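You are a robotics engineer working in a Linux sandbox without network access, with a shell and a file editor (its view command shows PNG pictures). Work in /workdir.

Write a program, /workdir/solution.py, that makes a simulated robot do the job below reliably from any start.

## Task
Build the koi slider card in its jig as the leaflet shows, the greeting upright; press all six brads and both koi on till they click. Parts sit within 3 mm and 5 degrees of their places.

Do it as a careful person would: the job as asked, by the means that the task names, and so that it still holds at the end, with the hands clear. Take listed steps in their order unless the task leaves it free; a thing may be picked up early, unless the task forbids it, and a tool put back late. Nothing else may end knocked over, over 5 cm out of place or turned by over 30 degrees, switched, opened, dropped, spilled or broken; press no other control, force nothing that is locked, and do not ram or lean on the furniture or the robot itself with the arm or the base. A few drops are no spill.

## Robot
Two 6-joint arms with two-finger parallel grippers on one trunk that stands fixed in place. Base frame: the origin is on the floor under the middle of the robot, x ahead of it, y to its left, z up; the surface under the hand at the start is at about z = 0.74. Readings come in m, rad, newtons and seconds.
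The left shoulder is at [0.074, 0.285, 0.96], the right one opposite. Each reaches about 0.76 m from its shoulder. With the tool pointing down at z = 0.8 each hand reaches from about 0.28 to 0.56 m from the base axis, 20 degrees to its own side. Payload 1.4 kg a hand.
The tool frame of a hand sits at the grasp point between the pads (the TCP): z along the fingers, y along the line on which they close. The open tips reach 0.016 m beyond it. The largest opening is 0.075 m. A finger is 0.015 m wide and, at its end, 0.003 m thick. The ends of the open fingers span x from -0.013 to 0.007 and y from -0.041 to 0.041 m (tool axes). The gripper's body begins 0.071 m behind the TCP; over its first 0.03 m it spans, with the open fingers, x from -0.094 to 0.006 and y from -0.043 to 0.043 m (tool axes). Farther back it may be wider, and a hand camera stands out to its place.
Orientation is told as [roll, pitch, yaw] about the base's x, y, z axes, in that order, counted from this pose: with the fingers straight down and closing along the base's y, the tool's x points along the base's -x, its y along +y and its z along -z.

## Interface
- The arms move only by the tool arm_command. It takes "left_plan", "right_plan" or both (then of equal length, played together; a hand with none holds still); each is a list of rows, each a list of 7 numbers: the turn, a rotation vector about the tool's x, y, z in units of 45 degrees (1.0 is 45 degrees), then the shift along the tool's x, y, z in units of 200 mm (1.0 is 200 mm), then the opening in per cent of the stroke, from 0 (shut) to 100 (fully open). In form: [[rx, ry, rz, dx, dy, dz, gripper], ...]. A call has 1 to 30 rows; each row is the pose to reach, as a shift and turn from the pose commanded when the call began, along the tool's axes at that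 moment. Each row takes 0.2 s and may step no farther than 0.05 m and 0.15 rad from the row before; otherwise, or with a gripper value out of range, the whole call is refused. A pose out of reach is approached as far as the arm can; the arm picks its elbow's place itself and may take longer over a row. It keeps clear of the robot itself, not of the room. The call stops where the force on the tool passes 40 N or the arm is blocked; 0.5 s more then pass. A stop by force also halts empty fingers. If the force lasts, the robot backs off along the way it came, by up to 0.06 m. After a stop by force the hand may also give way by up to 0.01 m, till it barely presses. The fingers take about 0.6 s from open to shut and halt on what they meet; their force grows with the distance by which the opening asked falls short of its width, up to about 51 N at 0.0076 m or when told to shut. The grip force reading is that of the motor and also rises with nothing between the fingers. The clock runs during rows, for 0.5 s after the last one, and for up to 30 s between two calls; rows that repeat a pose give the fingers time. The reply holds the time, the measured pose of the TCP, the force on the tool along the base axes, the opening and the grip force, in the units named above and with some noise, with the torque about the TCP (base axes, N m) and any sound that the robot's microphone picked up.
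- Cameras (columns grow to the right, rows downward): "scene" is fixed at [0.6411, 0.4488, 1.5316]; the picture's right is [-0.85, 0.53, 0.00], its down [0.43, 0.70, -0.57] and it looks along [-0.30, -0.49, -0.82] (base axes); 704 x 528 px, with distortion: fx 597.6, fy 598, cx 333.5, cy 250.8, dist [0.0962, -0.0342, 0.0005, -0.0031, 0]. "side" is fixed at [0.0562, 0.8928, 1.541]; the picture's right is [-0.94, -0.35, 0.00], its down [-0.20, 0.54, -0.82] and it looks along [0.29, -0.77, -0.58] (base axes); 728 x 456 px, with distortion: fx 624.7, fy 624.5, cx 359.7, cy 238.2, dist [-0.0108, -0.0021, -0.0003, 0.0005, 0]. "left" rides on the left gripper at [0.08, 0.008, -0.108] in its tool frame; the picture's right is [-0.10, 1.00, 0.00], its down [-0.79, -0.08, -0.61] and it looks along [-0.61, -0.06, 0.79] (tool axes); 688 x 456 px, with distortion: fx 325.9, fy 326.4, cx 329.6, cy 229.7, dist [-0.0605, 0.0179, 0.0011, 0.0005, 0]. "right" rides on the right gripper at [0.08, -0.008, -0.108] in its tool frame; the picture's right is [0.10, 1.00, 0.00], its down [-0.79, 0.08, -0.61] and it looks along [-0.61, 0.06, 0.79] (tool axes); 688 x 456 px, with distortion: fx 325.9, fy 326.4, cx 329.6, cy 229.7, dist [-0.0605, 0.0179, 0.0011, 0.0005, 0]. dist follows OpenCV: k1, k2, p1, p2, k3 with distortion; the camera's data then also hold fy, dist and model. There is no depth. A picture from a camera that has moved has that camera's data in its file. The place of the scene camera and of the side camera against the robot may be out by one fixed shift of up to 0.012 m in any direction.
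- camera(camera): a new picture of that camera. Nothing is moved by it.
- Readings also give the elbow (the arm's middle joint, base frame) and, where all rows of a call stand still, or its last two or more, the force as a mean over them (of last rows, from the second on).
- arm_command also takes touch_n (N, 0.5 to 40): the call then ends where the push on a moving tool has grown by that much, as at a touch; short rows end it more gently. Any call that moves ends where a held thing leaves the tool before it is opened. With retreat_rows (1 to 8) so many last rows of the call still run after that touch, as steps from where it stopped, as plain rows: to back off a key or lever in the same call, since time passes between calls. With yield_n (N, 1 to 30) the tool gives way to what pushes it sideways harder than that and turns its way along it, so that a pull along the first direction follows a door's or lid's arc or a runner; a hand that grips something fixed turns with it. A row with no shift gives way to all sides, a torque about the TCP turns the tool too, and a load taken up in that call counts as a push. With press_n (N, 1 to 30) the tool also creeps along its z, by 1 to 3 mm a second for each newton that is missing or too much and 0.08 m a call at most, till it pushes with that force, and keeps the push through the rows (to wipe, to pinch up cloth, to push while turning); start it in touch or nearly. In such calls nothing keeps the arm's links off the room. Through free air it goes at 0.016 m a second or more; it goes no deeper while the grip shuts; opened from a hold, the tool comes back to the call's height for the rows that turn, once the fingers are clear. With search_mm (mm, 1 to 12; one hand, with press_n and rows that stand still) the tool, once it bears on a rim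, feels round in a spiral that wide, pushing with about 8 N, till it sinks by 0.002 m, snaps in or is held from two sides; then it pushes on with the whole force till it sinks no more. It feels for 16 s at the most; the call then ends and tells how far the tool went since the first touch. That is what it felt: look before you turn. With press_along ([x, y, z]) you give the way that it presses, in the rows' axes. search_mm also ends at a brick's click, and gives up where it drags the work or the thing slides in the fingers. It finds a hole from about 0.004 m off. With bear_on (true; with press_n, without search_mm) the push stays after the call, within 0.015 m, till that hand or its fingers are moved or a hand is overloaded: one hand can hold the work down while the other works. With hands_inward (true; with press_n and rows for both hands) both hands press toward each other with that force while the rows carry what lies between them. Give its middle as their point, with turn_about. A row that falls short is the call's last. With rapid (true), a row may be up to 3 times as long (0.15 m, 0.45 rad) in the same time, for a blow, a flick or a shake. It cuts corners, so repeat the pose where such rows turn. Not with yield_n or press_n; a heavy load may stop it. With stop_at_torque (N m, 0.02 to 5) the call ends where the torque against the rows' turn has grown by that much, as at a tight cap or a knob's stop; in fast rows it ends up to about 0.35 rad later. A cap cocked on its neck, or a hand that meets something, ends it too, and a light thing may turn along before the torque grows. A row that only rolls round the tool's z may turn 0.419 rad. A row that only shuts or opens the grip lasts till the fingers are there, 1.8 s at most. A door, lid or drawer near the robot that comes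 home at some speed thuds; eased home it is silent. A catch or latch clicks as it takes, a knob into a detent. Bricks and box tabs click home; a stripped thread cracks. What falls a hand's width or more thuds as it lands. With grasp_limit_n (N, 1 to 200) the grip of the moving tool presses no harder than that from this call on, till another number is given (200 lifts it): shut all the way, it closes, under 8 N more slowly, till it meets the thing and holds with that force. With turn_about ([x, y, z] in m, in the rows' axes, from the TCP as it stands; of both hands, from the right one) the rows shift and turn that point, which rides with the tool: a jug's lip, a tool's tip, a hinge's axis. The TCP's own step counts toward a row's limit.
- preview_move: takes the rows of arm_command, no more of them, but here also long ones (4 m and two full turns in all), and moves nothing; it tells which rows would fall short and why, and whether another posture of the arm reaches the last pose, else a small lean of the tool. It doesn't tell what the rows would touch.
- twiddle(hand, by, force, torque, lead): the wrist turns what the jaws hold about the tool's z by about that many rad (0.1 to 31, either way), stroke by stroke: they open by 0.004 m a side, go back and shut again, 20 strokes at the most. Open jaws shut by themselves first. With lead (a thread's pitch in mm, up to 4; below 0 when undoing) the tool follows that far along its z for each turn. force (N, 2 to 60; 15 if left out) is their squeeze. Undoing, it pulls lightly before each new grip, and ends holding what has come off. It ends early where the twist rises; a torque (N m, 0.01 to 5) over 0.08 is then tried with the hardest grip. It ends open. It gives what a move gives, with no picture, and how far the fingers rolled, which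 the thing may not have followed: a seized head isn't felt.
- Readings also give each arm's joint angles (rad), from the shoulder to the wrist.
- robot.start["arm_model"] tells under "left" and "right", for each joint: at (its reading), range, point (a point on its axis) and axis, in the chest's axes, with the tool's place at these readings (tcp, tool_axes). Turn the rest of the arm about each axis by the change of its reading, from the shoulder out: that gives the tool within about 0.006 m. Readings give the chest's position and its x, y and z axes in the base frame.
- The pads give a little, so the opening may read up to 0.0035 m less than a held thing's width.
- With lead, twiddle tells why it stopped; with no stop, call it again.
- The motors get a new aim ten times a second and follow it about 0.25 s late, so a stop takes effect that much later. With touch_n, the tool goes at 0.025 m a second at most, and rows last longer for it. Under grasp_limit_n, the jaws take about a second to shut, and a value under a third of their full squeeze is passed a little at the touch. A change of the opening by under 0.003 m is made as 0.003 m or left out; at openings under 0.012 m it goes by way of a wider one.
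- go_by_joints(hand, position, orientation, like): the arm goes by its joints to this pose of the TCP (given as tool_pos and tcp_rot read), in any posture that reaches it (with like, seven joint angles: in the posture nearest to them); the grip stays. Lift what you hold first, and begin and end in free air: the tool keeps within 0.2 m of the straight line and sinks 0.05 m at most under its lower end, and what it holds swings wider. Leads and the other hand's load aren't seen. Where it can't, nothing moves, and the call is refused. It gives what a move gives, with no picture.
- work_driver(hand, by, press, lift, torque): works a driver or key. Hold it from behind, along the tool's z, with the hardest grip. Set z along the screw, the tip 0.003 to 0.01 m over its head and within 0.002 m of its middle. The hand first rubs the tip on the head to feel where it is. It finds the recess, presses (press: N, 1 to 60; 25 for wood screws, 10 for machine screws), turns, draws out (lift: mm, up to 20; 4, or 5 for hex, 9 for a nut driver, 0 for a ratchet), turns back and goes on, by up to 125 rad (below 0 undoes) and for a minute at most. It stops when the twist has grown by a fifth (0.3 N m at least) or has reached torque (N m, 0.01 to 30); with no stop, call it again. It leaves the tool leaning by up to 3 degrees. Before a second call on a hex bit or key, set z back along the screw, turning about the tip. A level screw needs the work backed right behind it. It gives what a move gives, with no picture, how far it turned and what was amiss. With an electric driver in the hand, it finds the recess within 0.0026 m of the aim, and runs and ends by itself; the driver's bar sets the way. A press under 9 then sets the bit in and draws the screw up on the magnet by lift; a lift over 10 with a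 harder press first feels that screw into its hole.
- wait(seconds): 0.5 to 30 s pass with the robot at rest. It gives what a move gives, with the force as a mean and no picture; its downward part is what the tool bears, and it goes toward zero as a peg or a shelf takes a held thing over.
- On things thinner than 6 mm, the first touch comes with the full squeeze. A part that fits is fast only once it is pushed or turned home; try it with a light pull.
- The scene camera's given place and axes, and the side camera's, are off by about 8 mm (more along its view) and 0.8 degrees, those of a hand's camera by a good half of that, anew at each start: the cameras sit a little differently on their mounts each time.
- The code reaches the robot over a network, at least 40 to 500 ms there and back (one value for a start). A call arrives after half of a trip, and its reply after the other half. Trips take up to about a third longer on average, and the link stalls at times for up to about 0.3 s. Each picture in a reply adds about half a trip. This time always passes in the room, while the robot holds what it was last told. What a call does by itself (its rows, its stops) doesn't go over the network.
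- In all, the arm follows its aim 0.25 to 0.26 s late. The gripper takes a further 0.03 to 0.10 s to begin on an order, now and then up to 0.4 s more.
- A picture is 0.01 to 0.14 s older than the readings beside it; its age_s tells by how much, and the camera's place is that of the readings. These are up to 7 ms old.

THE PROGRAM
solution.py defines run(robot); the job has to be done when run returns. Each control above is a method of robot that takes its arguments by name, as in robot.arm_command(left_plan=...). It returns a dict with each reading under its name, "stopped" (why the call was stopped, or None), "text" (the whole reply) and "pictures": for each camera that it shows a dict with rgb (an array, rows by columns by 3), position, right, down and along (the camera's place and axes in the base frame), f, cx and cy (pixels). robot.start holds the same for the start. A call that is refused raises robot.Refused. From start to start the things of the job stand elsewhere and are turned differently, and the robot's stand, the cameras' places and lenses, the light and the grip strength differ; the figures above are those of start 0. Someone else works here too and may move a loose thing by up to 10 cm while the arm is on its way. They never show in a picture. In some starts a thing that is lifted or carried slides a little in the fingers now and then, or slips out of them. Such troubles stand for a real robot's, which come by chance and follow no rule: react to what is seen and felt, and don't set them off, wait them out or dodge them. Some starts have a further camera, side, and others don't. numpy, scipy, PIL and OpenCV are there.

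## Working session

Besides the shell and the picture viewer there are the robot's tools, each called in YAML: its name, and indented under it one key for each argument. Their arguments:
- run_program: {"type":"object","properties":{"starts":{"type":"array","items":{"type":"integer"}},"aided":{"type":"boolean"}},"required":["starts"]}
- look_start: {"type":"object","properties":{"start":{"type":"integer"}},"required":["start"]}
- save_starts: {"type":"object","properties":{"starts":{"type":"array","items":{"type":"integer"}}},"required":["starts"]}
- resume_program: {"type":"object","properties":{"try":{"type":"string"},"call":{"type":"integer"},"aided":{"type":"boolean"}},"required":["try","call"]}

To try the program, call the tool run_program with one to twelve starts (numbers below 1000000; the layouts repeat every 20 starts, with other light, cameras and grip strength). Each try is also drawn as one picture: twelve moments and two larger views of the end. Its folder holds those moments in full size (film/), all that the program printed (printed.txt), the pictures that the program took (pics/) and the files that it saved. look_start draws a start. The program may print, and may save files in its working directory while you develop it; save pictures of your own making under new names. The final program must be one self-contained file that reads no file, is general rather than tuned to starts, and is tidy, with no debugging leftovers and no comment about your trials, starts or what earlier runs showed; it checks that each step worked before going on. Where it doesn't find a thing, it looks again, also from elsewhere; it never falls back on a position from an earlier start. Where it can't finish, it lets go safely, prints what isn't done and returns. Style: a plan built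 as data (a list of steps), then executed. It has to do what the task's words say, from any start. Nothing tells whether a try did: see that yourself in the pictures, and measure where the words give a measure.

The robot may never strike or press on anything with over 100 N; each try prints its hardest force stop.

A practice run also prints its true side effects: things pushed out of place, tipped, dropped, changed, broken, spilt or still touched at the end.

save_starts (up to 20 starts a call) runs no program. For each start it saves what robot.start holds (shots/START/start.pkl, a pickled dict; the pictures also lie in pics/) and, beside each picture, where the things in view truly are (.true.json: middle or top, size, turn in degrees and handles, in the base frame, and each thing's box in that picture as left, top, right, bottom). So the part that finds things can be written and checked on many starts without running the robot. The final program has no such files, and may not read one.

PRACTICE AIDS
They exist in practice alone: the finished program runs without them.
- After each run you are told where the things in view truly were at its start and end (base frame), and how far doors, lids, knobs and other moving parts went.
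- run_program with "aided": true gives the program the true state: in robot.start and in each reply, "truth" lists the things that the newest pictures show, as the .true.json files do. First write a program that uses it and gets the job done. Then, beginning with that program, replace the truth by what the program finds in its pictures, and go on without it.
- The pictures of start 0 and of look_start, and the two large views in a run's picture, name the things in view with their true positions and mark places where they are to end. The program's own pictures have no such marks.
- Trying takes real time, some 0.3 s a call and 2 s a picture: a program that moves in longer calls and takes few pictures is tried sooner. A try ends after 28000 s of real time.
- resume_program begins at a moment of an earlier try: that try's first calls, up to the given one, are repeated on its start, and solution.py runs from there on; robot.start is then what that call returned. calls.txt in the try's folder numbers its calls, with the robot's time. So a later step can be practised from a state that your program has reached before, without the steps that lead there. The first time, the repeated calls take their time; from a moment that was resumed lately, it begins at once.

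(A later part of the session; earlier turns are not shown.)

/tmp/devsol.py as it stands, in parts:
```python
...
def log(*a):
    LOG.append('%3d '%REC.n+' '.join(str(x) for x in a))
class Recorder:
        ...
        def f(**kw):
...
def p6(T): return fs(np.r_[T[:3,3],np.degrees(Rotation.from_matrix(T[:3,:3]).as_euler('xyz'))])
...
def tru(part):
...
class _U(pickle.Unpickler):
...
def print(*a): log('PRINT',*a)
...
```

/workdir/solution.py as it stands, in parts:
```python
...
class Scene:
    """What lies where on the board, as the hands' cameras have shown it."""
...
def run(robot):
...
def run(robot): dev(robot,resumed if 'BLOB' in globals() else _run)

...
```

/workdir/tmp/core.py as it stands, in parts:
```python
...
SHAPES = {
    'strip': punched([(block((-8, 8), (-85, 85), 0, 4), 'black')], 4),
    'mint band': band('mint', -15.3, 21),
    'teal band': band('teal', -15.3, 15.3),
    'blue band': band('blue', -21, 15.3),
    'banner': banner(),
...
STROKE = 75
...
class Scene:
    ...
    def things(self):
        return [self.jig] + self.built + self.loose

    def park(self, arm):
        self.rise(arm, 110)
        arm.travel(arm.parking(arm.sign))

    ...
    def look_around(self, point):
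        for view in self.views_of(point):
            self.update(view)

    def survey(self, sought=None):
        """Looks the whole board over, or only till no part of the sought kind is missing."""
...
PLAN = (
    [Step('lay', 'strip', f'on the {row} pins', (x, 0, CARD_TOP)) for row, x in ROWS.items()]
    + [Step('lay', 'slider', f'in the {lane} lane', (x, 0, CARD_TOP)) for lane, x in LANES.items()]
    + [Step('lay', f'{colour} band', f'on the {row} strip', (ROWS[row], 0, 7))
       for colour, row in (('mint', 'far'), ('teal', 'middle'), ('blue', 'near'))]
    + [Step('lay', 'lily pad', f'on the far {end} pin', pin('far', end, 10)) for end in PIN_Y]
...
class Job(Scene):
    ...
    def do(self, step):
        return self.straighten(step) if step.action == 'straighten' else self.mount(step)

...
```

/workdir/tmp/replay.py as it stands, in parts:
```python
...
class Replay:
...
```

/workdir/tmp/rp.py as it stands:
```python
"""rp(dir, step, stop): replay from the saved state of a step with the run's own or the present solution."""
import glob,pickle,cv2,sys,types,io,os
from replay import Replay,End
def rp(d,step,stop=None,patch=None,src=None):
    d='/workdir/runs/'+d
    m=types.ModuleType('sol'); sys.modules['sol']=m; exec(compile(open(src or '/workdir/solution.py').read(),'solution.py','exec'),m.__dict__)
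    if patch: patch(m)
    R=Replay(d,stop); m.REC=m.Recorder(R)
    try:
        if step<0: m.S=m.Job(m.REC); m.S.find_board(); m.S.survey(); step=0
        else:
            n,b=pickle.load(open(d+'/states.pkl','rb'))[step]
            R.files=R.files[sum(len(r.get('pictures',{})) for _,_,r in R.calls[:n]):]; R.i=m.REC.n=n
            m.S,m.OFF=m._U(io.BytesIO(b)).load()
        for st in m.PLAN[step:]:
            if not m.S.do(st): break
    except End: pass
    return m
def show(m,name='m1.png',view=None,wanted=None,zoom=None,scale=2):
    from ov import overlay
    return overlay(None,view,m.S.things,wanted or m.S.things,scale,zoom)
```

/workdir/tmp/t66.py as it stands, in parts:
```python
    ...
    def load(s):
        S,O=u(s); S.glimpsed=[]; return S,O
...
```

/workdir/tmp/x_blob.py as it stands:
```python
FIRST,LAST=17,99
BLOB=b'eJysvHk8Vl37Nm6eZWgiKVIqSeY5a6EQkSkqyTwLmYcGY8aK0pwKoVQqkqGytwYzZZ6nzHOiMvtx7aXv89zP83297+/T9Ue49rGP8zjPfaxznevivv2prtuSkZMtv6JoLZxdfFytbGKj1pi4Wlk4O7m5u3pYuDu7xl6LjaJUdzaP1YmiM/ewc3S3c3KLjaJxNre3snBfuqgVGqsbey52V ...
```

```bash
cd /workdir; sed -n '535,560p' runs/049_start285/calls.txt | tr '\n' ';'; echo; cat src/resume.py; ls shots | tr '\n' ' '; python3 - <<'EOF'
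import pickle
s=pickle.load(open('/workdir/runs/050_start285/rec.pkl','rb'))[0]; print(list(s))
EOF
```

```text
535 1094.7 s camera;536 1102.0 s arm_command;537 1103.9 s arm_command;538 1104.1 s camera;539 1108.7 s arm_command;540 1108.8 s camera;541 1116.0 s arm_command;542 1116.1 s camera;543 1117.7 s arm_command;544 1118.6 s arm_command;545 1123.5 s arm_command;546 1123.7 s camera;547 1129.3 s arm_command;548 1129.6 s camera;549 1137.0 s arm_command;550 1138.9 s arm_command;551 1139.1 s camera;552 1143.6 s arm_command;553 1143.8 s camera;554 1148.1 s arm_command;555 1148.3 s camera;556 1149.7 s arm_command;557 1150.6 s arm_command;558 1154.1 s arm_command;559 1154.3 s camera;560 1159.9 s arm_command;
import sys,pickle,zlib,base64,os
d,k=sys.argv[1],int(sys.argv[2]); last=int(sys.argv[3]) if len(sys.argv)>3 else 99; first=int(sys.argv[4]) if len(sys.argv)>4 else k
n,b=pickle.load(open(f'/workdir/runs/{d}/states.pkl','rb'))[k]
total=len([l for l in open(f'/workdir/runs/{d}/calls.txt') if l.split() and l.split()[0].rstrip(':.').isdigit()]); own=len(pickle.load(open(f'/workdir/runs/{d}/rec.pkl','rb'))[1]) if os.path.exists(f'/workdir/runs/{d}/rec.pkl') else total
open('/workdir/tmp/x_blob.py','w').write(f"FIRST,LAST={first},{last}\nBLOB={base64.b64encode(zlib.compress(b))!r}\n")
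os.system('cd /workdir/src; python3 build.py ../tmp/dev.py ../tmp/x_job.py ../tmp/x_blob.py '+' '.join(sys.argv[5:])); print('resume at call',n+total-own,total,own)
0 1 10 11 12 13 14 15 16 17 18 19 2 3 4 5 6 7 8 9 ['stopped', 'text', 'time', 'left_tool_pos', 'left_tcp_rot', 'left_force', 'left_moment', 'left_width', 'left_grasp_force', 'left_joint angles', 'left_elbow', 'right_tool_pos', 'right_tcp_rot', 'right_force', 'right_moment', 'right_width', 'right_grasp_force', 'right_joint angles', 'right_elbow', 'chest position', 'chest axes', 'truth', 'pictures', 'arm_model']
```

```bash
cd /workdir; python3 - <<'EOF'
import glob
L=[l.split() for l in open('runs/049_start285/calls.txt') if l.split()[0].isdigit()]
cams=[int(l[0]) for l in L if l[-1]=='camera']
pics=sorted(int(f.split('/')[-1][:3]) for f in glob.glob('runs/049_start285/pics/*.png') if '/000_' not in f)
print(len(cams),len(pics)); print([(c,p) for c,p in zip(cams,pics) if 500<p<580])
print(' '.join(l[0]+l[-1][0]+'@'+l[1] for l in L[512:545]))
EOF
```

```text
176 176
[(461, 510), (464, 513), (466, 515), (468, 517), (470, 519), (472, 521), (474, 523), (476, 525), (478, 527), (480, 529), (482, 531), (487, 537), (493, 543), (497, 547), (507, 557), (509, 559), (512, 562), (514, 564), (516, 567), (520, 571), (522, 573), (525, 576), (527, 578)]
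513a@1049.7 514c@1049.9 515a@1053.5 516c@1053.6 517a@1055.0 518a@1056.0 519a@1059.0 520c@1059.1 521a@1064.7 522c@1064.9 523a@1072.4 524a@1074.3 525c@1074.5 526a@1079.0 527c@1079.1 528a@1083.0 529c@1083.2 530a@1084.6 531a@1085.4 532a@1088.8 533c@1088.9 534a@1094.5 535c@1094.7 536a@1102.0 537a@1103.9 538c@1104.1 539a@1108.7 540c@1108.8 541a@1116.0 542c@1116.1 543a@1117.7 544a@1118.6 545a@1123.5
```

```bash
cd /workdir; cat > tmp/x_res285.py <<'EOF'
def resumed(robot):
    global S,OFF
    S,OFF=_U(io.BytesIO(zlib.decompress(base64.b64decode(BLOB)))).load()
    for t in S.things[1:]: t.solids=SHAPES[t.kind]
    for a in S.arms: a.reply=robot.start; a.command=a.reading; a.local=np.eye(4); a.opening=STROKE
    S.loose=[t for t in S.loose if t.kind!='slider']; S.working=S.arms[1]
    S.look_around(np.array([-15.,0,0]))
    for t in S.loose:
        if t.kind=='slider': log('   known',t.kind,p6(t.pose),t.seen,tru(t))
    if LAST==4:
        S.working=S.arms[0]; S.park(S.arms[1]); S.look_around(np.array([-15.,0,0])); S.survey(); return
    for step in PLAN[FIRST:LAST]:
        if not S.do(step): print('not done',step); break
EOF
cd src; python3 resume.py 050_start285 4 4 4 ../tmp/x_res285.py
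```

```text
resume at call 186 911 911
```

resume_program:
  try: "049_start285"
  call: 506
  aided: true

```text
start 285: the program ran to its end; ended at 1156 s after 58 calls; force stops 0; side effects: none; picture: runs/051_start285/film.png
truly, at the start (base frame, m): black spacer strip middle [0.559, -0.25, 0.761], turned -90.0 degrees; black spacer strip middle [0.511, -0.25, 0.761], turned -90.0 degrees; black spacer strip middle [0.463, -0.25, 0.761], turned -90.0 degrees; mint green inked band middle [0.472, 0.24, 0.76], turned -90.0 degrees; teal inked band middle [0.397, 0.24, 0.76], turned -90.0 degrees; blue inked band middle [0.547, 0.24, 0.76], turned -90.0 degrees; greeting banner middle [0.327, 0.24, 0.76], turned -90.0 degrees; lily pad middle [0.327, -0.195, 0.76], turned -90.0 degrees; white slider middle [0.434, 0.119, 0.755], turned 15.0 degrees; lily pad middle [0.327, -0.295, 0.76], turned -90.0 degrees; white slider middle [0.387, -0.009, 0.755], turned 152.0 degrees; orange koi middle [0.397, -0.192, 0.761], turned -90.0 degrees; orange koi middle [0.397, -0.292, 0.761], turned -90.0 degrees; gold brad middle [0.351, 0.081, 0.754], turned 116.0 degrees; gold brad middle [0.521, 0.12, 0.754], turned 100.0 degrees; gold brad middle [0.386, -0.107, 0.754], turned 65.0 degrees
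truly, at the end (base frame, m): black spacer strip middle [0.442, -0.004, 0.754], turned -90.0 degrees; black spacer strip middle [0.531, -0.004, 0.754], turned -90.0 degrees; black spacer strip middle [0.486, -0.005, 0.754], turned -90.0 degrees; mint green inked band middle [0.472, 0.24, 0.76], turned -90.0 degrees; teal inked band middle [0.397, 0.24, 0.76], turned -90.0 degrees; blue inked band middle [0.547, 0.24, 0.76], turned -90.0 degrees; greeting banner middle [0.327, 0.24, 0.76], turned -90.0 degrees; lily pad middle [0.327, -0.195, 0.76], turned -90.0 degrees; white slider middle [0.47, -0.013, 0.759], turned 26.0 degrees; lily pad middle [0.327, -0.295, 0.76], turned -90.0 degrees; white slider middle [0.509, -0.005, 0.758], turned -176.0 degrees; orange koi middle [0.397, -0.193, 0.761], turned -90.0 degrees; orange koi middle [0.397, -0.293, 0.761], turned -90.0 degrees; gold brad middle [0.351, 0.081, 0.754], turned 116.0 degrees; gold brad middle [0.521, 0.12, 0.754], turned 100.0 degrees; gold brad middle [0.386, -0.107, 0.754], turned 65.0 degrees
```

```bash
cd /workdir/tmp; grep "slider\|Trace\|Error" ../runs/051_start285/log.txt | cut -c1-160 | head; python3 - <<'EOF'
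import pickle,numpy as np
st,C=pickle.load(open('/workdir/runs/051_start285/rec.pkl','rb'))
for n,k,r in C[:8]:
    for t in r.get('truth') or []:
        if 'slider' in t['name'] and t['centre'][0]<0.49: print({k:v for k,v in t.items()}); break
EOF
cat > sl1.py <<'EOF'
"""gather (view, things) at each update of a resumed run"""
from rp import *
import numpy as np
d='/workdir/runs/'+sys.argv[1]; out=[]
m=types.ModuleType('sol'); sys.modules['sol']=m; exec(compile(open(d+'/solution.py').read(),'solution.py','exec'),m.__dict__)
up=m.Scene.update
def update(s,v):
    out.append(dict(n=m.REC.n,cam=v.pose.copy(),focal=v.focal,centre=v.centre,image=v.image.astype(np.float16),hidden=v.hidden.copy(),built=[(t.kind,t.pose.copy()) for t in s.built],loose=[(t.kind,t.pose.copy()) for t in s.loose]))
    up(s,v)
m.Scene.update=update
try: m.run(Replay(d))
except End: pass
pickle.dump(out,open('sl_'+sys.argv[1]+'.pkl','wb')); print(len(out))
EOF
OMP_NUM_THREADS=1 python3 sl1.py 051_start285
```

```text
  2   update missing ['slider']
  4   update missing ['slider']
  7   update missing ['slider']
 11   update missing ['slider']
 13   update missing ['slider']
 16   update missing ['slider']
 18   update missing ['slider']
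 20   update missing ['slider']
 22   update missing ['slider']
 24   update missing ['slider']
{'name': 'white slider', 'centre': [0.47, -0.013, 0.759], 'size': [0.026, 0.026, 0.013], 'yaw': 26.0, 'tilt': 132, 'foot_top_z': [0.741, 0.777]}
{'name': 'white slider', 'centre': [0.47, -0.013, 0.759], 'size': [0.026, 0.026, 0.013], 'yaw': 26.0, 'tilt': 132, 'foot_top_z': [0.741, 0.777]}
{'name': 'white slider', 'centre': [0.47, -0.013, 0.759], 'size': [0.026, 0.026, 0.013], 'yaw': 26.0, 'tilt': 132, 'foot_top_z': [0.741, 0.777]}
{'name': 'white slider', 'centre': [0.47, -0.013, 0.759], 'size': [0.026, 0.026, 0.013], 'yaw': 26.0, 'tilt': 132, 'foot_top_z': [0.741, 0.777]}
{'name': 'white slider', 'centre': [0.47, -0.013, 0.759], 'size': [0.026, 0.026, 0.013], 'yaw': 26.0, 'tilt': 132, 'foot_top_z': [0.741, 0.777]}
{'name': 'white slider', 'centre': [0.47, -0.013, 0.759], 'size': [0.026, 0.026, 0.013], 'yaw': 26.0, 'tilt': 132, 'foot_top_z': [0.741, 0.777]}
{'name': 'white slider', 'centre': [0.47, -0.013, 0.759], 'size': [0.026, 0.026, 0.013], 'yaw': 26.0, 'tilt': 132, 'foot_top_z': [0.741, 0.777]}
{'name': 'white slider', 'centre': [0.47, -0.013, 0.759], 'size': [0.026, 0.026, 0.013], 'yaw': 26.0, 'tilt': 132, 'foot_top_z': [0.741, 0.777]}
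26
```

```bash
cd /workdir/src; wc -l *.py; cat f_plan.py
```

```text
   62 a_geo.py
  214 b_shapes.py
    6 build.py
  306 c_view.py
  331 d_arm.py
  340 e_scene.py
  302 f_plan.py
  417 g_job.py
    6 resume.py
    6 sub.py
 1990 total

# ---------------------------------------------------------------- choosing a move

CARRY_HEIGHT = 42
GAP_TO_PICK, GAP_TO_LEAVE, GREATEST_DROP = 8, 5, 5.5
SPINS = np.array([frame(vector=(0, 0, spin)) for spin in np.radians(np.arange(0, 360, 15))])
# Tilts in degrees at which a brad is let go to right it, and the cost of the work that is then left.
RIGHTING = {0: 0, 15: 0.1, 28: 0.4, 90: 4, 100: 4.3, 108: 4.8}
# How far along the tool's z the middle of a brad may lie while it is turned, and what that costs.
TURNING_DEPTHS = {13: 0, 15: 0.2}
# Points of the pads (x and z) and heights along a brad at which the two may meet, and what they cost.
PINCHES = {(0, 13): 0, (0, 14.5): 0.2, (5, 14.5): 0.3, (-5, 14.5): 0.3, (-6, 11): 0.4}
PINCH_HEIGHTS = {4.5: 0, 7: 0.2, 2: 0.3, 9: 0.9}
# Its holes let a long part go onto its pins tipped towards the robot, which lengthens the reach.
SLANT, SLANT_COST = frame(vector=(0, np.radians(-10), 0)), 3
# A long part is shoved with two fingers, so that it does not turn.
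SHOVE_LENGTHS, SHOVE_OPENINGS = (70, 35), {False: 0, True: 58}


@dataclass
class Move:
    arm: Arm
    part: Thing
    hold: np.ndarray             # the tool's pose in the part's frame
    width: float                 # between the pads
    seat: np.ndarray             # the part's pose at the end
    cost: float
    action: str = 'set down'     # to be gripped anew; or 'seat' it for good, or 'shove' it without a grip
    origin: np.ndarray = None    # the part's pose when it was gripped


def tilt_cost(lean, roll):
    return 0.4 * abs(lean) + 1.5 * np.maximum(lean, 0) ** 2 + 2.6 * abs(roll)


def tilts(lean_step, rolls):
    """Pairs of the tool's lean and roll, the most upright first."""
    pairs = itertools.product(np.arange(-40, 51, lean_step), np.union1d(rolls, np.negative(rolls)))
    return sorted(np.radians(list(pairs)), key=lambda pair: tilt_cost(*pair))


def level_holds(grip):
    """Yields the holds for a level part and their costs, tilt by tilt of the tool."""
    for lean, roll in tilts(10, (0, 6, 10, 14, 18)):
        found = []
        for yaw, offset, (rank, tip) in itertools.product(np.radians(grip.yaws), grip.offsets, enumerate(grip.tips)):
            pose = tool_pose((0, 0, 0), yaw, lean, roll)
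            ends = put(pose, [[(x, s * grip.width / 2, PAD_END) for x in (-PAD_HALF, PAD_HALF)] for s in (-1, 1)])
            corner = ends[:, ends[0, :, 2].argmin()]
            middle = (ends.mean((0, 1)) + corner.mean(0) * abs(lean)) / (1 + abs(lean))
            pose = moved(pose, (-middle[0], offset - middle[1], tip - corner[:, 2].max()))
            end = put(inv(pose), (0, 87 * np.sign(pose[1, 0]), 3))
            end_unseen = len(grip.offsets) > 1 and 80 - end[0] < 0.1 * (108 + end[2])
            found.append((pose, abs(offset) / 100 + rank + end_unseen + grip.cost + grip.roll_cost * abs(roll)))
        yield tilt_cost(lean, roll) + grip.cost, *map(np.array, zip(*found))


def turning_holds():
    """Holds on a brad's middle, across its axis, from all round the closing line."""
    for depth, cost in TURNING_DEPTHS.items():
        holds = np.array([tool_pose(BRAD_MIDDLE, np.pi / 2, lean) @ frame((0, 0, -depth))
                          for lean in np.radians(np.arange(0, 360, 5))])
        yield cost, holds, np.full(len(holds), cost)


def pinching_holds():
    """Yields holds with one point of the pads on the origin, tilt by tilt of the tool."""
    for lean, roll in tilts(5, (0, 5, 10, 15, 20)):
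        holds = [tool_pose((0, 0, 0), 0, lean, roll) @ frame((-x, 0, -z)) for x, z in PINCHES]
        yield tilt_cost(lean, roll), np.array(holds), np.array(list(PINCHES.values()))


def alike(name, poses):
    """These poses and, of a slider or a brad, all turns of them about its axis."""
    poses = np.reshape(poses, (-1, 1, 4, 4))
    return (poses @ SPINS if name in ('slider', 'brad') else poses).reshape(-1, 4, 4)


def aloft(tools, points, height=CARRY_HEIGHT):
    """The tool poses lifted till these points, in the tool's frame, are all that high."""
    tools = np.array(tools)
    tools[..., 2, 3] = height - (tools[..., 2, :3] @ points.T).min(-1)
    return tools


def posture_costs(arm, tools, usable):
    """What it costs the arm to take each of these tool poses and the pose above it."""
    costs = np.full(len(tools), np.inf)
    usable = usable & arm.may_reach(tools)
    if usable.any():
        tools = np.vstack([tools[usable], arm.off_ledge(aloft(tools[usable], OPEN_HAND))])
        angles, reached = arm.postures(tools)
        cramped = np.clip((10 - arm.leeway(tools)) / 25, 0, None)
        slack = np.minimum(angles - arm.limits[:, 0], arm.limits[:, 1] - angles).min(1)
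        stretch = 2 * np.clip((Arm.EASY_BEND - angles[:, 2]) / 0.25, 0, None) ** 2
        cost = np.clip(0.25 - slack, 0, 1) + stretch + cramped + 0.05 * np.abs(angles[:, 5])
        for failed in arm.failures:
            cost += 0.6 * (norm(gap(tools, failed) * (1, 1, 1, 50, 50, 50), axis=1) < 15)
        cost[~reached] = np.inf
        costs[usable] = cost.reshape(2, -1).max(0)
    return costs


def hand_cost(tools):
    return tilt_cost(np.arctan2(-tools[:, 2, 0], -tools[:, 2, 2]), np.arcsin(tools[:, 2, 1].clip(-1, 1))) / 2


def may_hold(arm, tools):
    return arm.may_reach(tools) & (abs(tools[:, 2, 1]) < 0.35)


def release_costs(arm, tools, relief, width, greatest_drop):
    """What it costs to let go at these tool poses, or as far above them as the fingers need."""
    points = np.vstack([hand_points(width + more) for more in (0, GAP_TO_LEAVE)])
    drop, possible = np.full(len(tools), np.inf), may_hold(arm, tools)
    drop[possible] = np.clip(0.5 - relief.room(tools[possible], points), 0, None)
    tools, usable = tools.copy(), drop <= greatest_drop
    tools[usable, 2, 3] += drop[usable]
    return posture_costs(arm, tools, usable) + drop / 10 + hand_cost(tools)


def grip_costs(arm, part, tools, reliefs, width):
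    """What it costs to grip at these tool poses; it costs more where it is tight, askew or out of sight."""
    points = np.vstack([hand_points(width + more) for more in (0, GAP_TO_PICK)])
    skew = abs(np.sin(2 * np.arccos((tools[:, :3, 1] @ part.pose[:3, 2]).clip(-1, 1)))) / 2
    usable, (close, wide) = may_hold(arm, tools) & (skew < 0.35), reliefs
    usable[usable] = close.room(tools[usable], points) > 0.4
    costs = posture_costs(arm, tools, usable)
    usable = costs < np.inf
    costs[usable] += 1.0 * (wide.room(tools[usable], points) < 0.4) + 1.5 * (wide.room(tools[usable], SIGHT) < 0)
    return 0.6 * costs + hand_cost(tools) + 2 * skew * (tilt(part.pose) > 0.2)


def choose_move(scene, starts, seats, holds, width, greatest_drop, seat_costs=0.0, least=np.inf):
    """The cheapest way for one arm to take a part from one of its poses in starts to one of the seats."""
    best = None
    ledge = scene.arms[0].ledge()
    around = {part: (Relief(scene.others(part), 1, part), Relief(scene.others(part) + [ledge], 4, part))
              for part in starts}
    at_seat = Relief([thing for thing in scene.things if thing not in starts or len(starts) > 1], 1)
    for floor, ways, way_costs in holds:
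        if floor > least:
            break
        for arm in scene.arms:
            if not may_hold(arm, (seats[:, None] @ ways).reshape(-1, 4, 4)).any():
                continue
            grips = [(part, grip) for part, poses in starts.items() for grip in poses[:, None] @ ways]
            picking = np.hstack([grip_costs(arm, part, (poses[:, None] @ ways).reshape(-1, 4, 4), around[part], width)
                                 for part, poses in starts.items()]).reshape(len(grips), -1)
            picking += way_costs + 0.1 * (arm is not scene.working)
            worthy = np.flatnonzero(picking.min(0) < least)
            if not len(worthy):
                continue
            releases = seats[:, None] @ ways[worthy]
            placing = release_costs(arm, releases.reshape(-1, 4, 4), at_seat, width, greatest_drop)
            placing = (placing.reshape(len(seats), -1).T + seat_costs).T
            costs = picking[:, worthy] + placing.min(0)
            i, j = np.unravel_index(costs.argmin(), costs.shape)
            if costs[i, j] < least:
                (part, grip), least = grips[i], costs[i, j]
                hold = inv(part.pose) @ grip[worthy[j]]
                best = Move(arm, part, hold, width, releases[placing[:, j].argmin(), j] @ inv(hold), least)
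    return best


def carry(scene, parts, seats, greatest_drop, seat_costs=0.0, least=np.inf):
    """The cheapest way to take one of these level parts to one of the seats."""
    name, best = parts[0].kind, None
    starts = {part: alike(name, part.pose) for part in parts}
    for grip in KINDS[name].grips:
        best = choose_move(scene, starts, alike(name, seats), level_holds(grip), grip.width, greatest_drop,
                           seat_costs, best.cost if best else least) or best
    return best


def free_places(scene, part):
    """Level poses at which the part can be set down: in the racks, or where the arms reach the board best."""
    kind, others = KINDS[part.kind], scene.others(part)
    corners = np.vstack([corners for corners, _ in part.solids])
    footprint = (np.linspace(0, 1, 25)[:, None, None] * corners).reshape(-1, 3)
    relief = Relief(others, 12 if kind.long else 22)
    places = [frame((x, y, 0)) for x in range(-175, 71, 35) for y in range(-315, 316, 35)]
    places = [place for place in places if relief.at(put(place, footprint)).max() <= 0]
    chosen = []
    for side in (-1, 1):
        handy = put(scene.arms[0].base, (390, 130 * side, TABLE_HEIGHT))
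        places.sort(key=lambda place: norm(place[:3, 3] - handy))
        chosen, places = chosen + places[:2], places[2:]
    relief = Relief(others, 12)
    for ((near, far), y), inward in itertools.product(RACKS, (20, 0)) if kind.long else ():
        racked = [frame((x, y - inward * np.sign(y), RAIL_TOP)) for x in np.arange(near + kind.width / 2, far - 30, 10)]
        chosen += [place for place in racked if relief.at(put(place, footprint)).max() <= RAIL_TOP + 0.5][:4:3]
    return chosen


def resting_place(scene, arm, origin):
    """Where the held part can be put down as it is gripped. A small part is not balanced on its stand again."""
    part = scene.held
    places = np.array([origin, *alike(part.kind, free_places(scene, part))])
    costs = release_costs(arm, places @ inv(scene.in_hand), Relief(scene.others(part), 1), arm.width, GREATEST_DROP)
    costs[0] += -0.5 if KINDS[part.kind].long else 2
    return places[costs.argmin()]


def righting_move(scene, brad):
    """Stands a tipped brad up, or lays it ready for that; if no grip allows either, moves it as it lies."""
    places = free_places(scene, brad)
    ends = [(frame(place[:3, 3], (0, 0, np.radians(yaw))) @ frame(vector=(np.radians(slant * sign), 0, 0)), cost)
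            for place in places[::2] for sign in (-1, 1) for slant, cost in RIGHTING.items()
            for yaw in (range(0, 360, 30) if slant < 45 else (90, 270))]
    seats, costs = map(np.array, zip(*ends))
    seats[:, 2, 3] = -(seats[:, 2, :3] @ brad.solids[0][0].T).min(1)
    move = choose_move(scene, {brad: alike('brad', brad.pose)}, seats, turning_holds(), KINDS['brad'].width,
                       GREATEST_DROP, costs)
    return move or shift(scene, [brad], places)


def shift(scene, parts, places):
    """Takes one of the parts, as it lies, to one of the places. A brad is pinched wherever the pads get at it."""
    if parts[0].kind != 'brad':
        return carry(scene, parts, places, GREATEST_DROP)
    best = None
    for brad, (height, cost) in itertools.product(parts, PINCH_HEIGHTS.items()):
        point = put(brad.pose, (0, 0, height))
        seats = [raised(place, point[2] - brad.corners()[:, 2].min()) for place in places]
        best = choose_move(scene, {brad: alike('brad', frame(point))}, alike('brad', seats), pinching_holds(),
                           KINDS['brad'].width, GREATEST_DROP, cost, best.cost if best else np.inf) or best
    return best


def shoving_holds(long):
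    """Tool poses with a point of the fingers' camera side on or just over the origin, and that side facing along -x."""
    holds = []
    for lean, roll, depth in itertools.product(range(0, 50, 5), (0,) if long else range(-55, 56, 5), (6, 9, 12)):
        pose = tool_pose((0, 0, 0), 0, *np.radians((lean, roll))) @ frame((-PAD_HALF, 0, depth - PAD_END))
        holds += [frame((0, 0, lift), (0, 0, -np.arctan2(-pose[1, 0], -pose[0, 0]))) @ pose for lift in (0, 1, 2)]
    return np.array(holds)


def shove(scene, part):
    """The push along whatever bears it that brings a part, which no hand can grip, nearest to a shoulder."""
    long, corners, best = KINDS[part.kind].long, part.corners(), None
    middle, (bottom, top) = corners.mean(0), np.sort(corners[:, 2])[[0, -1]]
    footprint = middle + (np.linspace(0, 0.8, 25)[:, None, None] * (corners - middle)).reshape(-1, 3)
    ground, around = Relief(scene.others(part)), Relief(scene.others(part), 1, part)
    holds, points = shoving_holds(long), hand_points(SHOVE_OPENINGS[long])
    lanes = (frame(vector=(0, 0, gap(np.eye(4), part.pose)[5])) @ SPINS[::12]) if long else SPINS
    for arm, lane, length in itertools.product(scene.arms, lanes, SHOVE_LENGTHS):
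        way = -lane[:3, 0]
        slides = np.outer(np.arange(0, length + 1, 7), way)
        gain = norm(middle - arm.shoulder) - norm(middle + slides[-1] - arm.shoulder)
        if gain < 10 or abs(ground.at(footprint + slides[:, None]).max(1) - bottom).max() > 2.5:
            continue
        behind = middle + way * (((corners - middle) @ way).min() - 3)
        tools = moved(lane, (*behind[:2], min(top, bottom + 8))) @ holds
        usable = arm.may_reach(tools)
        for slide in slides:
            usable[usable] = around.room(frame(slide) @ tools[usable], points) > 0.5
        costs = posture_costs(arm, tools, usable) + hand_cost(tools) + tools[:, 2] @ (0, 0, PAD_END, 1) / 5 - gain / 10
        if costs.min() < (best.cost if best else np.inf):
            hold = inv(part.pose) @ tools[costs.argmin()]
            best = Move(arm, part, hold, SHOVE_OPENINGS[long], moved(part.pose, slides[-1]), costs.min(), 'shove')
    return best


def relay(scene, parts, stops, onward, stages):
    """The first move of a way that leads over so many stops at most; onward gives the best move on from some stops."""
    stops, goals = list(stops), []
    while stops and (last := onward(stops)):
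        stops.remove(last.part)
        goals.append(last.part.pose)
        if first := shift(scene, parts, goals[-1:]):
            return first
    if goals and stages > 1:
        return relay(scene, parts, stops, lambda stops: shift(scene, stops, goals), stages - 1)
    return None


def level_move(scene, parts, seat):
    """The move that takes a level part to the seat or, where that is awkward or can't be made, to a stop on the way."""
    name, kind, places = parts[0].kind, KINDS[parts[0].kind], free_places(scene, parts[0])
    seats, costs = ([seat, seat @ SLANT], (0, SLANT_COST)) if kind.long else ([seat], 0)
    direct = carry(scene, parts, seats, kind.drop, costs)
    if direct:
        direct.action = 'seat'
        if direct.cost < 1.5:
            return direct
    elif not shift(scene, parts, places):
        return None
    least, stages = (direct.cost - 0.9, 1) if direct else (np.inf, 2)
    stops = [Thing(name, SHAPES[name], place) for place in places]
    first = relay(scene, parts, stops, lambda stops: carry(scene, stops, seats, kind.drop, costs, least), stages)
    return first or direct


def next_move(scene, parts, seat):
    """The move that brings one of the parts nearest to sitting at the seat, or None."""
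    level = [part for part in parts if part.kind != 'brad' or tilt(part.pose) < 0.2]
    moves = itertools.chain([level_move(scene, level, seat)] if level else [],
                            (righting_move(scene, part) for part in parts if part not in level),
                            (shove(scene, part) for part in parts))
    return next(filter(None, moves), None)
```

```bash
cd /workdir/src; cat g_job.py
```

```text
# ---------------------------------------------------------------- the job

@dataclass(frozen=True)
class Step:
    action: str                  # 'lay', 'press' till it clicks, or 'straighten' what is already on
    kind: str
    where: str
    seat: tuple

    def __str__(self):
        return f'{self.action} {self.kind} {self.where}'


def pin(row, end, height):
    return ROWS[row], PIN_Y[end], height


PLAN = (
    [Step('lay', 'strip', f'on the {row} pins', (x, 0, CARD_TOP)) for row, x in ROWS.items()]
    + [Step('lay', 'slider', f'in the {lane} lane', (x, 0, CARD_TOP)) for lane, x in LANES.items()]
    + [Step('lay', f'{colour} band', f'on the {row} strip', (ROWS[row], 0, 7))
       for colour, row in (('mint', 'far'), ('teal', 'middle'), ('blue', 'near'))]
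    + [Step('lay', 'lily pad', f'on the far {end} pin', pin('far', end, 10)) for end in PIN_Y]
    + [Step('lay', 'banner', 'on the near pins', (ROWS['near'], 0, 10))]
    + [Step('press', 'brad', f'on the {row} {end} pin', pin(row, end, 10 if row == 'middle' else 13))
       for row in ROWS for end in PIN_Y]
    + [Step(action, 'koi', f'on the {lane} slider', (x, 0, 10.5))
       for action in ('press', 'straighten') for lane, x in LANES.items()]
)
ATTEMPTS, SEARCHES, STRAIGHTENINGS = 18, 2, 5
GRIP_FORCE, PRESS_FORCES = 30, (16, 21, 26, 30)
# Shifts, along the fingers' width and their closing line, with which a part is tried on its pins.
FEELERS = ((0, 0), (0, 0), (1.4, 0), (-1.4, 0), (0, 1.4), (0, -1.4), (2.8, 0), (-2.8, 0), (4.2, 0), (-4.2, 0))
# How a part may differ from what is known of it: at rest, in a lane, once gripped, in the fingers, and after
# sliding in them. The last three count along the fingers' width, their closing line and the vertical.
RESTING = spread(1.2, 1.2, 0.6, 0.002, 0.002, 0.05)
IN_LANE = spread(1.2, 4, 0.2, 0.002, 0.002, 0.05)
GRIPPED = spread(0.8, 1, 1, 0.004, 0.004, 0.03)
STEADY = spread(0.5, 0.5, 0.7, 0.004, 0.004, 0.01)
SLID = spread(1.2, 0.5, 2.5, 0.004, 0.04, 0.015)
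PADS = (0, 0, 13)            # where they hold a part, in the tool's frame
GRIP_RISE = 1.0              # the squeeze lifts a part by about so much
HEADROOM = 1.2               # left between the fingers and a band
PLACE_TOLERANCE, TURN_TOLERANCE = 2.2, np.radians(3)


class Job(Scene):

    def clear_height(self, tool):
        points = OPEN_HAND
        if self.held:
            corners = put(self.in_hand @ inv(self.held.pose), self.held.corners())
            points = np.vstack([hand_points(self.working.width), corners])
        return aloft(tool, points)

    def lift(self, arm):
        self.rise(arm, self.clear_height(arm.tool)[2, 3])

    def watch(self, arm):
        view = self.look(arm, [part for part in self.loose if part.seen or part.outlines])
        if view is None:
            raise Trouble('the board is not in sight')
        return view

    # Picking

    def confirm(self, arm, part, reaches):
        """Measures the part that is to be gripped anew; it must still be where it was.

        A hidden part, or a brad whose outline is unclear, is left to the grip to confirm.
        """
        view, before = self.watch(arm), part.pose
        fit = self.fit_part(view, part, RESTING, reaches)
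        if fit.seen >= 25 and fit.support < 0.6 and KINDS[part.kind].turns:
            part.pose = before
            tipped = self.fit_part(view, part, TIPPED, (12, 6, 3, 3))
            fit = tipped if tipped.support > max(0.75, fit.support + 0.3) else fit
            part.pose = fit.pose
        if fit.seen < 10 or fit.support < 0.5 and part.kind == 'brad' and view.shows_brad(before):
            part.pose = before
        elif fit.support < 0.5 or norm(gap(before, part.pose) * (1, 1, 1, 0, 0, 60)) > 4:
            part.pose = before
            self.forget(part)
            self.update(view)
            raise Trouble(f'the {part.kind} is not where it was')
        if part.kind == 'brad' and tilt(part.pose) < 0.2 and fit.seen >= 40 and view.shows_hole(part.pose):
            part.doubts += 2
            raise Trouble('the brad is on its head')

    def approach(self, move, opening):
        """Brings the fingers, so wide open, down beside the part."""
        arm, part = move.arm, move.part
        self.use(arm)
        self.lift(arm)
        arm.opening = STROKE
        arm.travel(self.clear_height(part.pose @ move.hold))
        self.confirm(arm, part, (12, 6, 3, 3))
        arm.opening = opening + 12
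        arm.lower(raised(part.pose @ move.hold, 16), 8)
        self.confirm(arm, part, (6, 3, 3))
        arm.opening = opening
        if arm.lower(part.pose @ move.hold, 4) > (5 if part.kind == 'brad' else 2):
            raise Trouble(f'something is in the way beside the {part.kind}')

    def push_nearer(self, move):
        arm, part = move.arm, move.part
        self.approach(move, move.width)
        part.pose = move.seat
        self.forget(part)
        arm.sweep(move.seat @ move.hold)
        self.lift(arm)
        self.find_lost()

    def pick(self, move):
        arm, part = move.arm, move.part
        self.approach(move, move.width + GAP_TO_PICK)
        arm.grip(0, grasp_limit_n=GRIP_FORCE)
        if not -5.5 < arm.width - move.width < 2:
            raise Trouble(f'the grip on the {part.kind} failed')
        self.take(move)

    def take(self, move):
        """Finds how the part lies in the fingers, which have centred it between them."""
        arm, part = move.arm, move.part
        view, move.origin, closing = self.watch(arm), part.pose, arm.heading[:, 1]
        aside = closing @ (put(arm.tool, PADS) - put(part.pose @ move.hold, PADS))
        part.pose = moved(part.pose, aside * closing + (0, 0, GRIP_RISE))
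        self.fit_part(view, part, arm.across(GRIPPED), (8, 5, 3, 3))
        self.held, self.in_hand = part, inv(arm.tool) @ part.pose

    def holds(self, arm):
        return arm.width > 0.6 * KINDS[self.held.kind].width

    def check_held(self, arm):
        """Finds how the part lies in the fingers: it may have slid along them or swung between them."""
        part = self.held
        if not self.holds(arm):
            raise Trouble(f'the {part.kind} slipped out')
        view, pads = self.watch(arm), arm.tool @ frame(PADS)
        start = part.pose
        fit = self.fit_part(view, part, arm.across(STEADY), (5, 3, 3))
        needed = max(0.6, fit.support + 0.3)
        swings = np.radians((0, 5, -5, 10, -10, 15, -15, 20, -20) if KINDS[part.kind].turns else (0,))
        for swing in swings if fit.support < 0.48 else ():
            part.pose = pads @ frame(vector=(0, swing, 0)) @ inv(pads) @ start
            slid = self.fit_part(view, part, arm.across(SLID), (14, 7, 3, 3))
            if slid.support > needed and slid.seen > 0.6 * fit.seen:
                fit, needed = slid, slid.support + 0.1
        part.pose = fit.pose
        self.in_hand = inv(arm.tool) @ part.pose

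    # Placing

    def carry_to(self, arm, seat):
        if arm.tool[2, 3] + 12 < self.clear_height(arm.tool)[2, 3]:
            arm.move(raised(arm.tool, 12), pace=4)
        self.lift(arm)
        arm.travel(self.clear_height(seat @ inv(self.in_hand)))

    def hover(self, arm, seat, height):
        """Brings the held part this high over the seat; gives the tool's pose there and the drop the fingers need."""
        self.check_held(arm)
        arm.lower(raised(seat, height) @ inv(self.in_hand), 5)
        self.check_held(arm)
        goal, leaving = seat @ inv(self.in_hand), hand_points(arm.width + 1 + GAP_TO_LEAVE)
        return goal, max(0.5, 0.5 - self.around(self.held, 1, HEADROOM).room(goal[None], leaving)[0])

    def let_go(self, arm):
        """Opens the fingers as wide as there is room for, and lifts them off."""
        around, least = self.around(self.held, 2, 2 * HEADROOM), arm.width + 1 + GAP_TO_LEAVE
        wider = itertools.takewhile(lambda opening: around.room(arm.tool[None], hand_points(opening))[0] > 0,
                                    least + np.arange(4, 0.6 * arm.width + 1, 4))
        arm.grip(min(max([least, *wider]), STROKE))
        self.held = None
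        self.lift(arm)
        arm.grip(STROKE)

    def set_down(self, arm, place):
        part = self.held
        self.carry_to(arm, place)
        goal, drop = self.hover(arm, place, 14)
        arm.lower(raised(goal, drop), 3)
        self.let_go(arm)
        part.pose, part.outlines, part.doubts = place, [], part.doubts * (abs(place[2, 2]) > 0.98)

    def insert(self, arm, seat, click):
        """Brings the held part over its seat and down onto its pins or post."""
        entry = {'slider': 7, 'koi': 16}.get(self.held.kind, PIN_TOP) - seat[2, 3]
        self.carry_to(arm, seat)
        for along, across in FEELERS:
            goal, drop = self.hover(arm, moved(seat, arm.heading @ (along, across, 0)), entry + 10)
            drop *= not click
            if arm.lower(raised(goal, drop), 2.2, guided=entry - drop) < max(entry / 2 - drop, 1):
                return
            arm.move(raised(goal, entry + 18), pace=4)
        raise Trouble(f'the {self.held.kind} does not go on')

    def press_on(self, move, step):
        """Sets the held part on its pin or post and presses harder and harder till the click is heard."""
        arm, part = move.arm, move.part
        arm.clicked, part.doubts = False, part.doubts + 1
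        try:
            self.insert(arm, move.seat, click=True)
            arm.grip(0, grasp_limit_n=200)
            for force in PRESS_FORCES:
                if not arm.clicked:
                    arm.press(put(arm.tool, self.in_hand[:3, 3]), force)
            arm.relax()
            if not arm.clicked:
                raise Trouble(f'the {part.kind} does not click')
        finally:
            if arm.clicked:
                self.count_built(part, move.seat)
        if part.kind == 'koi':
            self.centre(arm, frame(step.seat))
        self.let_go(arm)

    def centre(self, arm, seat):
        """Slides and turns the gripped koi, which is fast on its slider, to its place in the lane."""
        koi = self.held
        for _ in range(5):
            view, miss = self.watch(arm), gap(seat, koi.pose)
            koi.pose = moved(seat, miss * (1, 1, 0, 0, 0, 1))
            self.fit_part(view, koi, IN_LANE, (8, 4, 3, 3))
            self.in_hand, miss = inv(arm.tool) @ koi.pose, gap(koi.pose, seat) * (1, 1, 0, 0, 0, 1)
            if norm(miss[:2]) < 0.5 * PLACE_TOLERANCE and abs(miss[5]) < 0.5 * TURN_TOLERANCE:
                break
            goal = moved(koi.pose, miss) @ inv(self.in_hand)
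            arm.glide(moved(arm.command, gap(arm.reading, arm.aim(goal))), 1, still=2)
        arm.relax()

    def sits(self, arm, part, seat):
        """Whether a picture shows the released part at its seat. Pins leave a part either there or far off."""
        pinned, part.pose = part.kind != 'slider', seat
        fit = self.fit_part(self.watch(arm), part, RESTING, (4, 3) if pinned else (10, 5, 3, 3))
        if pinned or fit.seen < 10:
            part.pose = seat
        if fit.seen >= 10 and fit.support < 0.45:
            self.forget(part)
            return False
        return norm(gap(seat, part.pose)[:2]) < PLACE_TOLERANCE

    def lay(self, move, step):
        self.insert(move.arm, move.seat, click=False)
        self.let_go(move.arm)
        if not self.sits(move.arm, move.part, frame(step.seat)):
            raise Trouble(f'the {step.kind} does not sit right')
        self.count_built(move.part, move.part.pose)

    def count_built(self, part, pose):
        part.pose = pose
        self.loose.remove(part)
        self.built.append(part)

    # Steps

    def count_fallen(self, step):
        """Counts a part as built that was lost from sight or from the hand and has been found at the step's seat."""
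        seat = frame(step.seat)
        for part in self.loose if step.action == 'lay' else ():
            if part.kind == step.kind and norm(gap(seat, part.pose) * (1, 1, 1, 0, 0, 50)) < PLACE_TOLERANCE:
                return self.count_built(part, seat)

    def in_lane(self, kind, step):
        return min((part for part in self.built if part.kind == kind),
                   key=lambda part: abs(part.pose[0, 3] - step.seat[0]))

    def locate(self, part, step):
        """Finds, from up to three sides, where along the step's lane a slider or its koi is; tells whether it did."""
        start, found = part.pose, []
        lane = frame((*step.seat[:2], step.seat[2] if part.kind == 'koi' else CARD_TOP))
        spins = np.radians((0, -12, 12, -24, 24) if part.kind == 'koi' else (0,))
        for view in self.views_of(put(start, (0, 0, 10))):
            fits = []
            for y, spin in itertools.product(np.arange(-20, 21, 5), spins):
                part.pose = moved(lane, (0, y, 0, 0, 0, spin))
                fits.append(self.fit_part(view, part, IN_LANE, (5, 3, 3)))
            fit, part.pose = max(fits, key=lambda fit: fit.worth), start
            if fit.seen >= 10 and fit.support > 0.55:
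                found.append(gap(lane, fit.pose) * (1, 1, 0, 0, 0, 1))
        if found:
            part.pose = moved(lane, np.median(found, 0))
        return bool(found)

    def seat_for(self, step):
        """Where the step's part belongs; for a koi that is over its slider, wherever that is in its lane."""
        if step.kind != 'koi':
            return frame(step.seat)
        slider = self.in_lane('slider', step)
        self.locate(slider, step)
        return frame((*slider.pose[:2, 3], step.seat[2]))

    def choose(self, step):
        """The next move for this step; it looks for the part again if none is known that can be moved."""
        def best():
            parts = [part for part in self.loose if part.kind == step.kind]
            for part in parts:
                if part.kind == 'brad' and part.doubts > 1 and tilt(part.pose) < 0.2:
                    part.pose = part.pose @ OVERTURN
            return parts and next_move(self, parts, seat)
        seat = self.seat_for(step)
        move = best()
        if not move:
            self.survey(step.kind)
            move = best()
        if move and step.kind == 'brad' and len(move.part.outlines) < 3:
            self.look_around(put(move.part.pose, BRAD_MIDDLE))
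            move = best()
        return move

    def forget(self, part):
        self.loose = [thing for thing in self.loose if thing is not part]
        self.lost = part.pose

    def find_lost(self):
        if self.lost is not None:
            place, self.lost = self.lost[:3, 3] * (1, 1, 0), None
            self.look_around(place)

    def recover(self, move):
        """Frees the hand after a failure, and looks where a part may have got to.

        A part that is fast is only let go: lifting it would lift the card.
        """
        arm, loose = move.arm, self.held in self.loose
        arm.failures.append((move.seat if self.held else move.part.pose) @ move.hold)
        if loose and self.holds(arm):
            move.seat = resting_place(self, arm, move.origin)
            self.set_down(arm, move.seat)
        else:
            if loose:
                self.follow_hand(arm)
                self.forget(self.held)
            self.let_go(arm)
        self.find_lost()

    def make(self, move, step):
        if move.action == 'shove':
            return self.push_nearer(move)
        self.pick(move)
        if move.action == 'set down':
            self.set_down(move.arm, move.seat)
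        elif step.action == 'press':
            self.press_on(move, step)
        else:
            self.lay(move, step)

    def mount(self, step):
        """Works at a step till its part sits; tells whether it does."""
        failed, searches, before = None, 0, len(self.built)
        for _ in range(ATTEMPTS):
            try:
                if failed:
                    self.recover(failed)
                    failed = None
                    self.count_fallen(step)
                if len(self.built) > before or searches == SEARCHES:
                    break
                failed = move = self.choose(step)
                if move:
                    self.make(move, step)
                failed, searches = None, searches + (not move)
            except Trouble as trouble:
                print(f'{step}: {trouble}')
        return len(self.built) > before

    def straighten(self, step):
        """Grips a mounted koi again for as long as the pictures show it off its place; tells whether it sits."""
        koi, seat, aim = self.in_lane('koi', step), frame(step.seat), None
        for _ in range(STRAIGHTENINGS):
            try:
                if not self.locate(koi, step):
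                    raise Trouble('the koi is not in sight')
                miss = gap(seat, koi.pose)
                if norm(miss[:2]) < PLACE_TOLERANCE and abs(miss[5]) < TURN_TOLERANCE:
                    return True
                move = carry(self, [koi], [seat], 0)
                if not move:
                    break
                self.pick(move)
                aim = seat if aim is None else moved(aim, (0, -0.7 * miss[1], 0))
                self.centre(move.arm, aim)
            except Trouble as trouble:
                print(f'{step}: {trouble}')
            self.let_go(self.working)
        return False

    def do(self, step):
        return self.straighten(step) if step.action == 'straighten' else self.mount(step)

    def withdraw(self):
        """Lets go of what is still held, as low as can be, and clears the hands."""
        arm = self.working
        if self.held:
            room = Relief(self.others(self.held), 2).room(np.eye(4)[None], self.held.corners())[0]
            arm.lower(raised(arm.tool, 1 - room), 3)
            self.let_go(arm)
        if arm:
            self.park(arm)


def run(robot):
    job, left = Job(robot), list(PLAN)
    try:
        job.find_board()
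        job.survey()
        while left and job.do(left[0]):
            left.pop(0)
    except Trouble as trouble:
        print(trouble)
    for _ in range(2):
        with suppress(Trouble):
            job.withdraw()
            break
    for step in left:
        print(f'not done: {step}')
```

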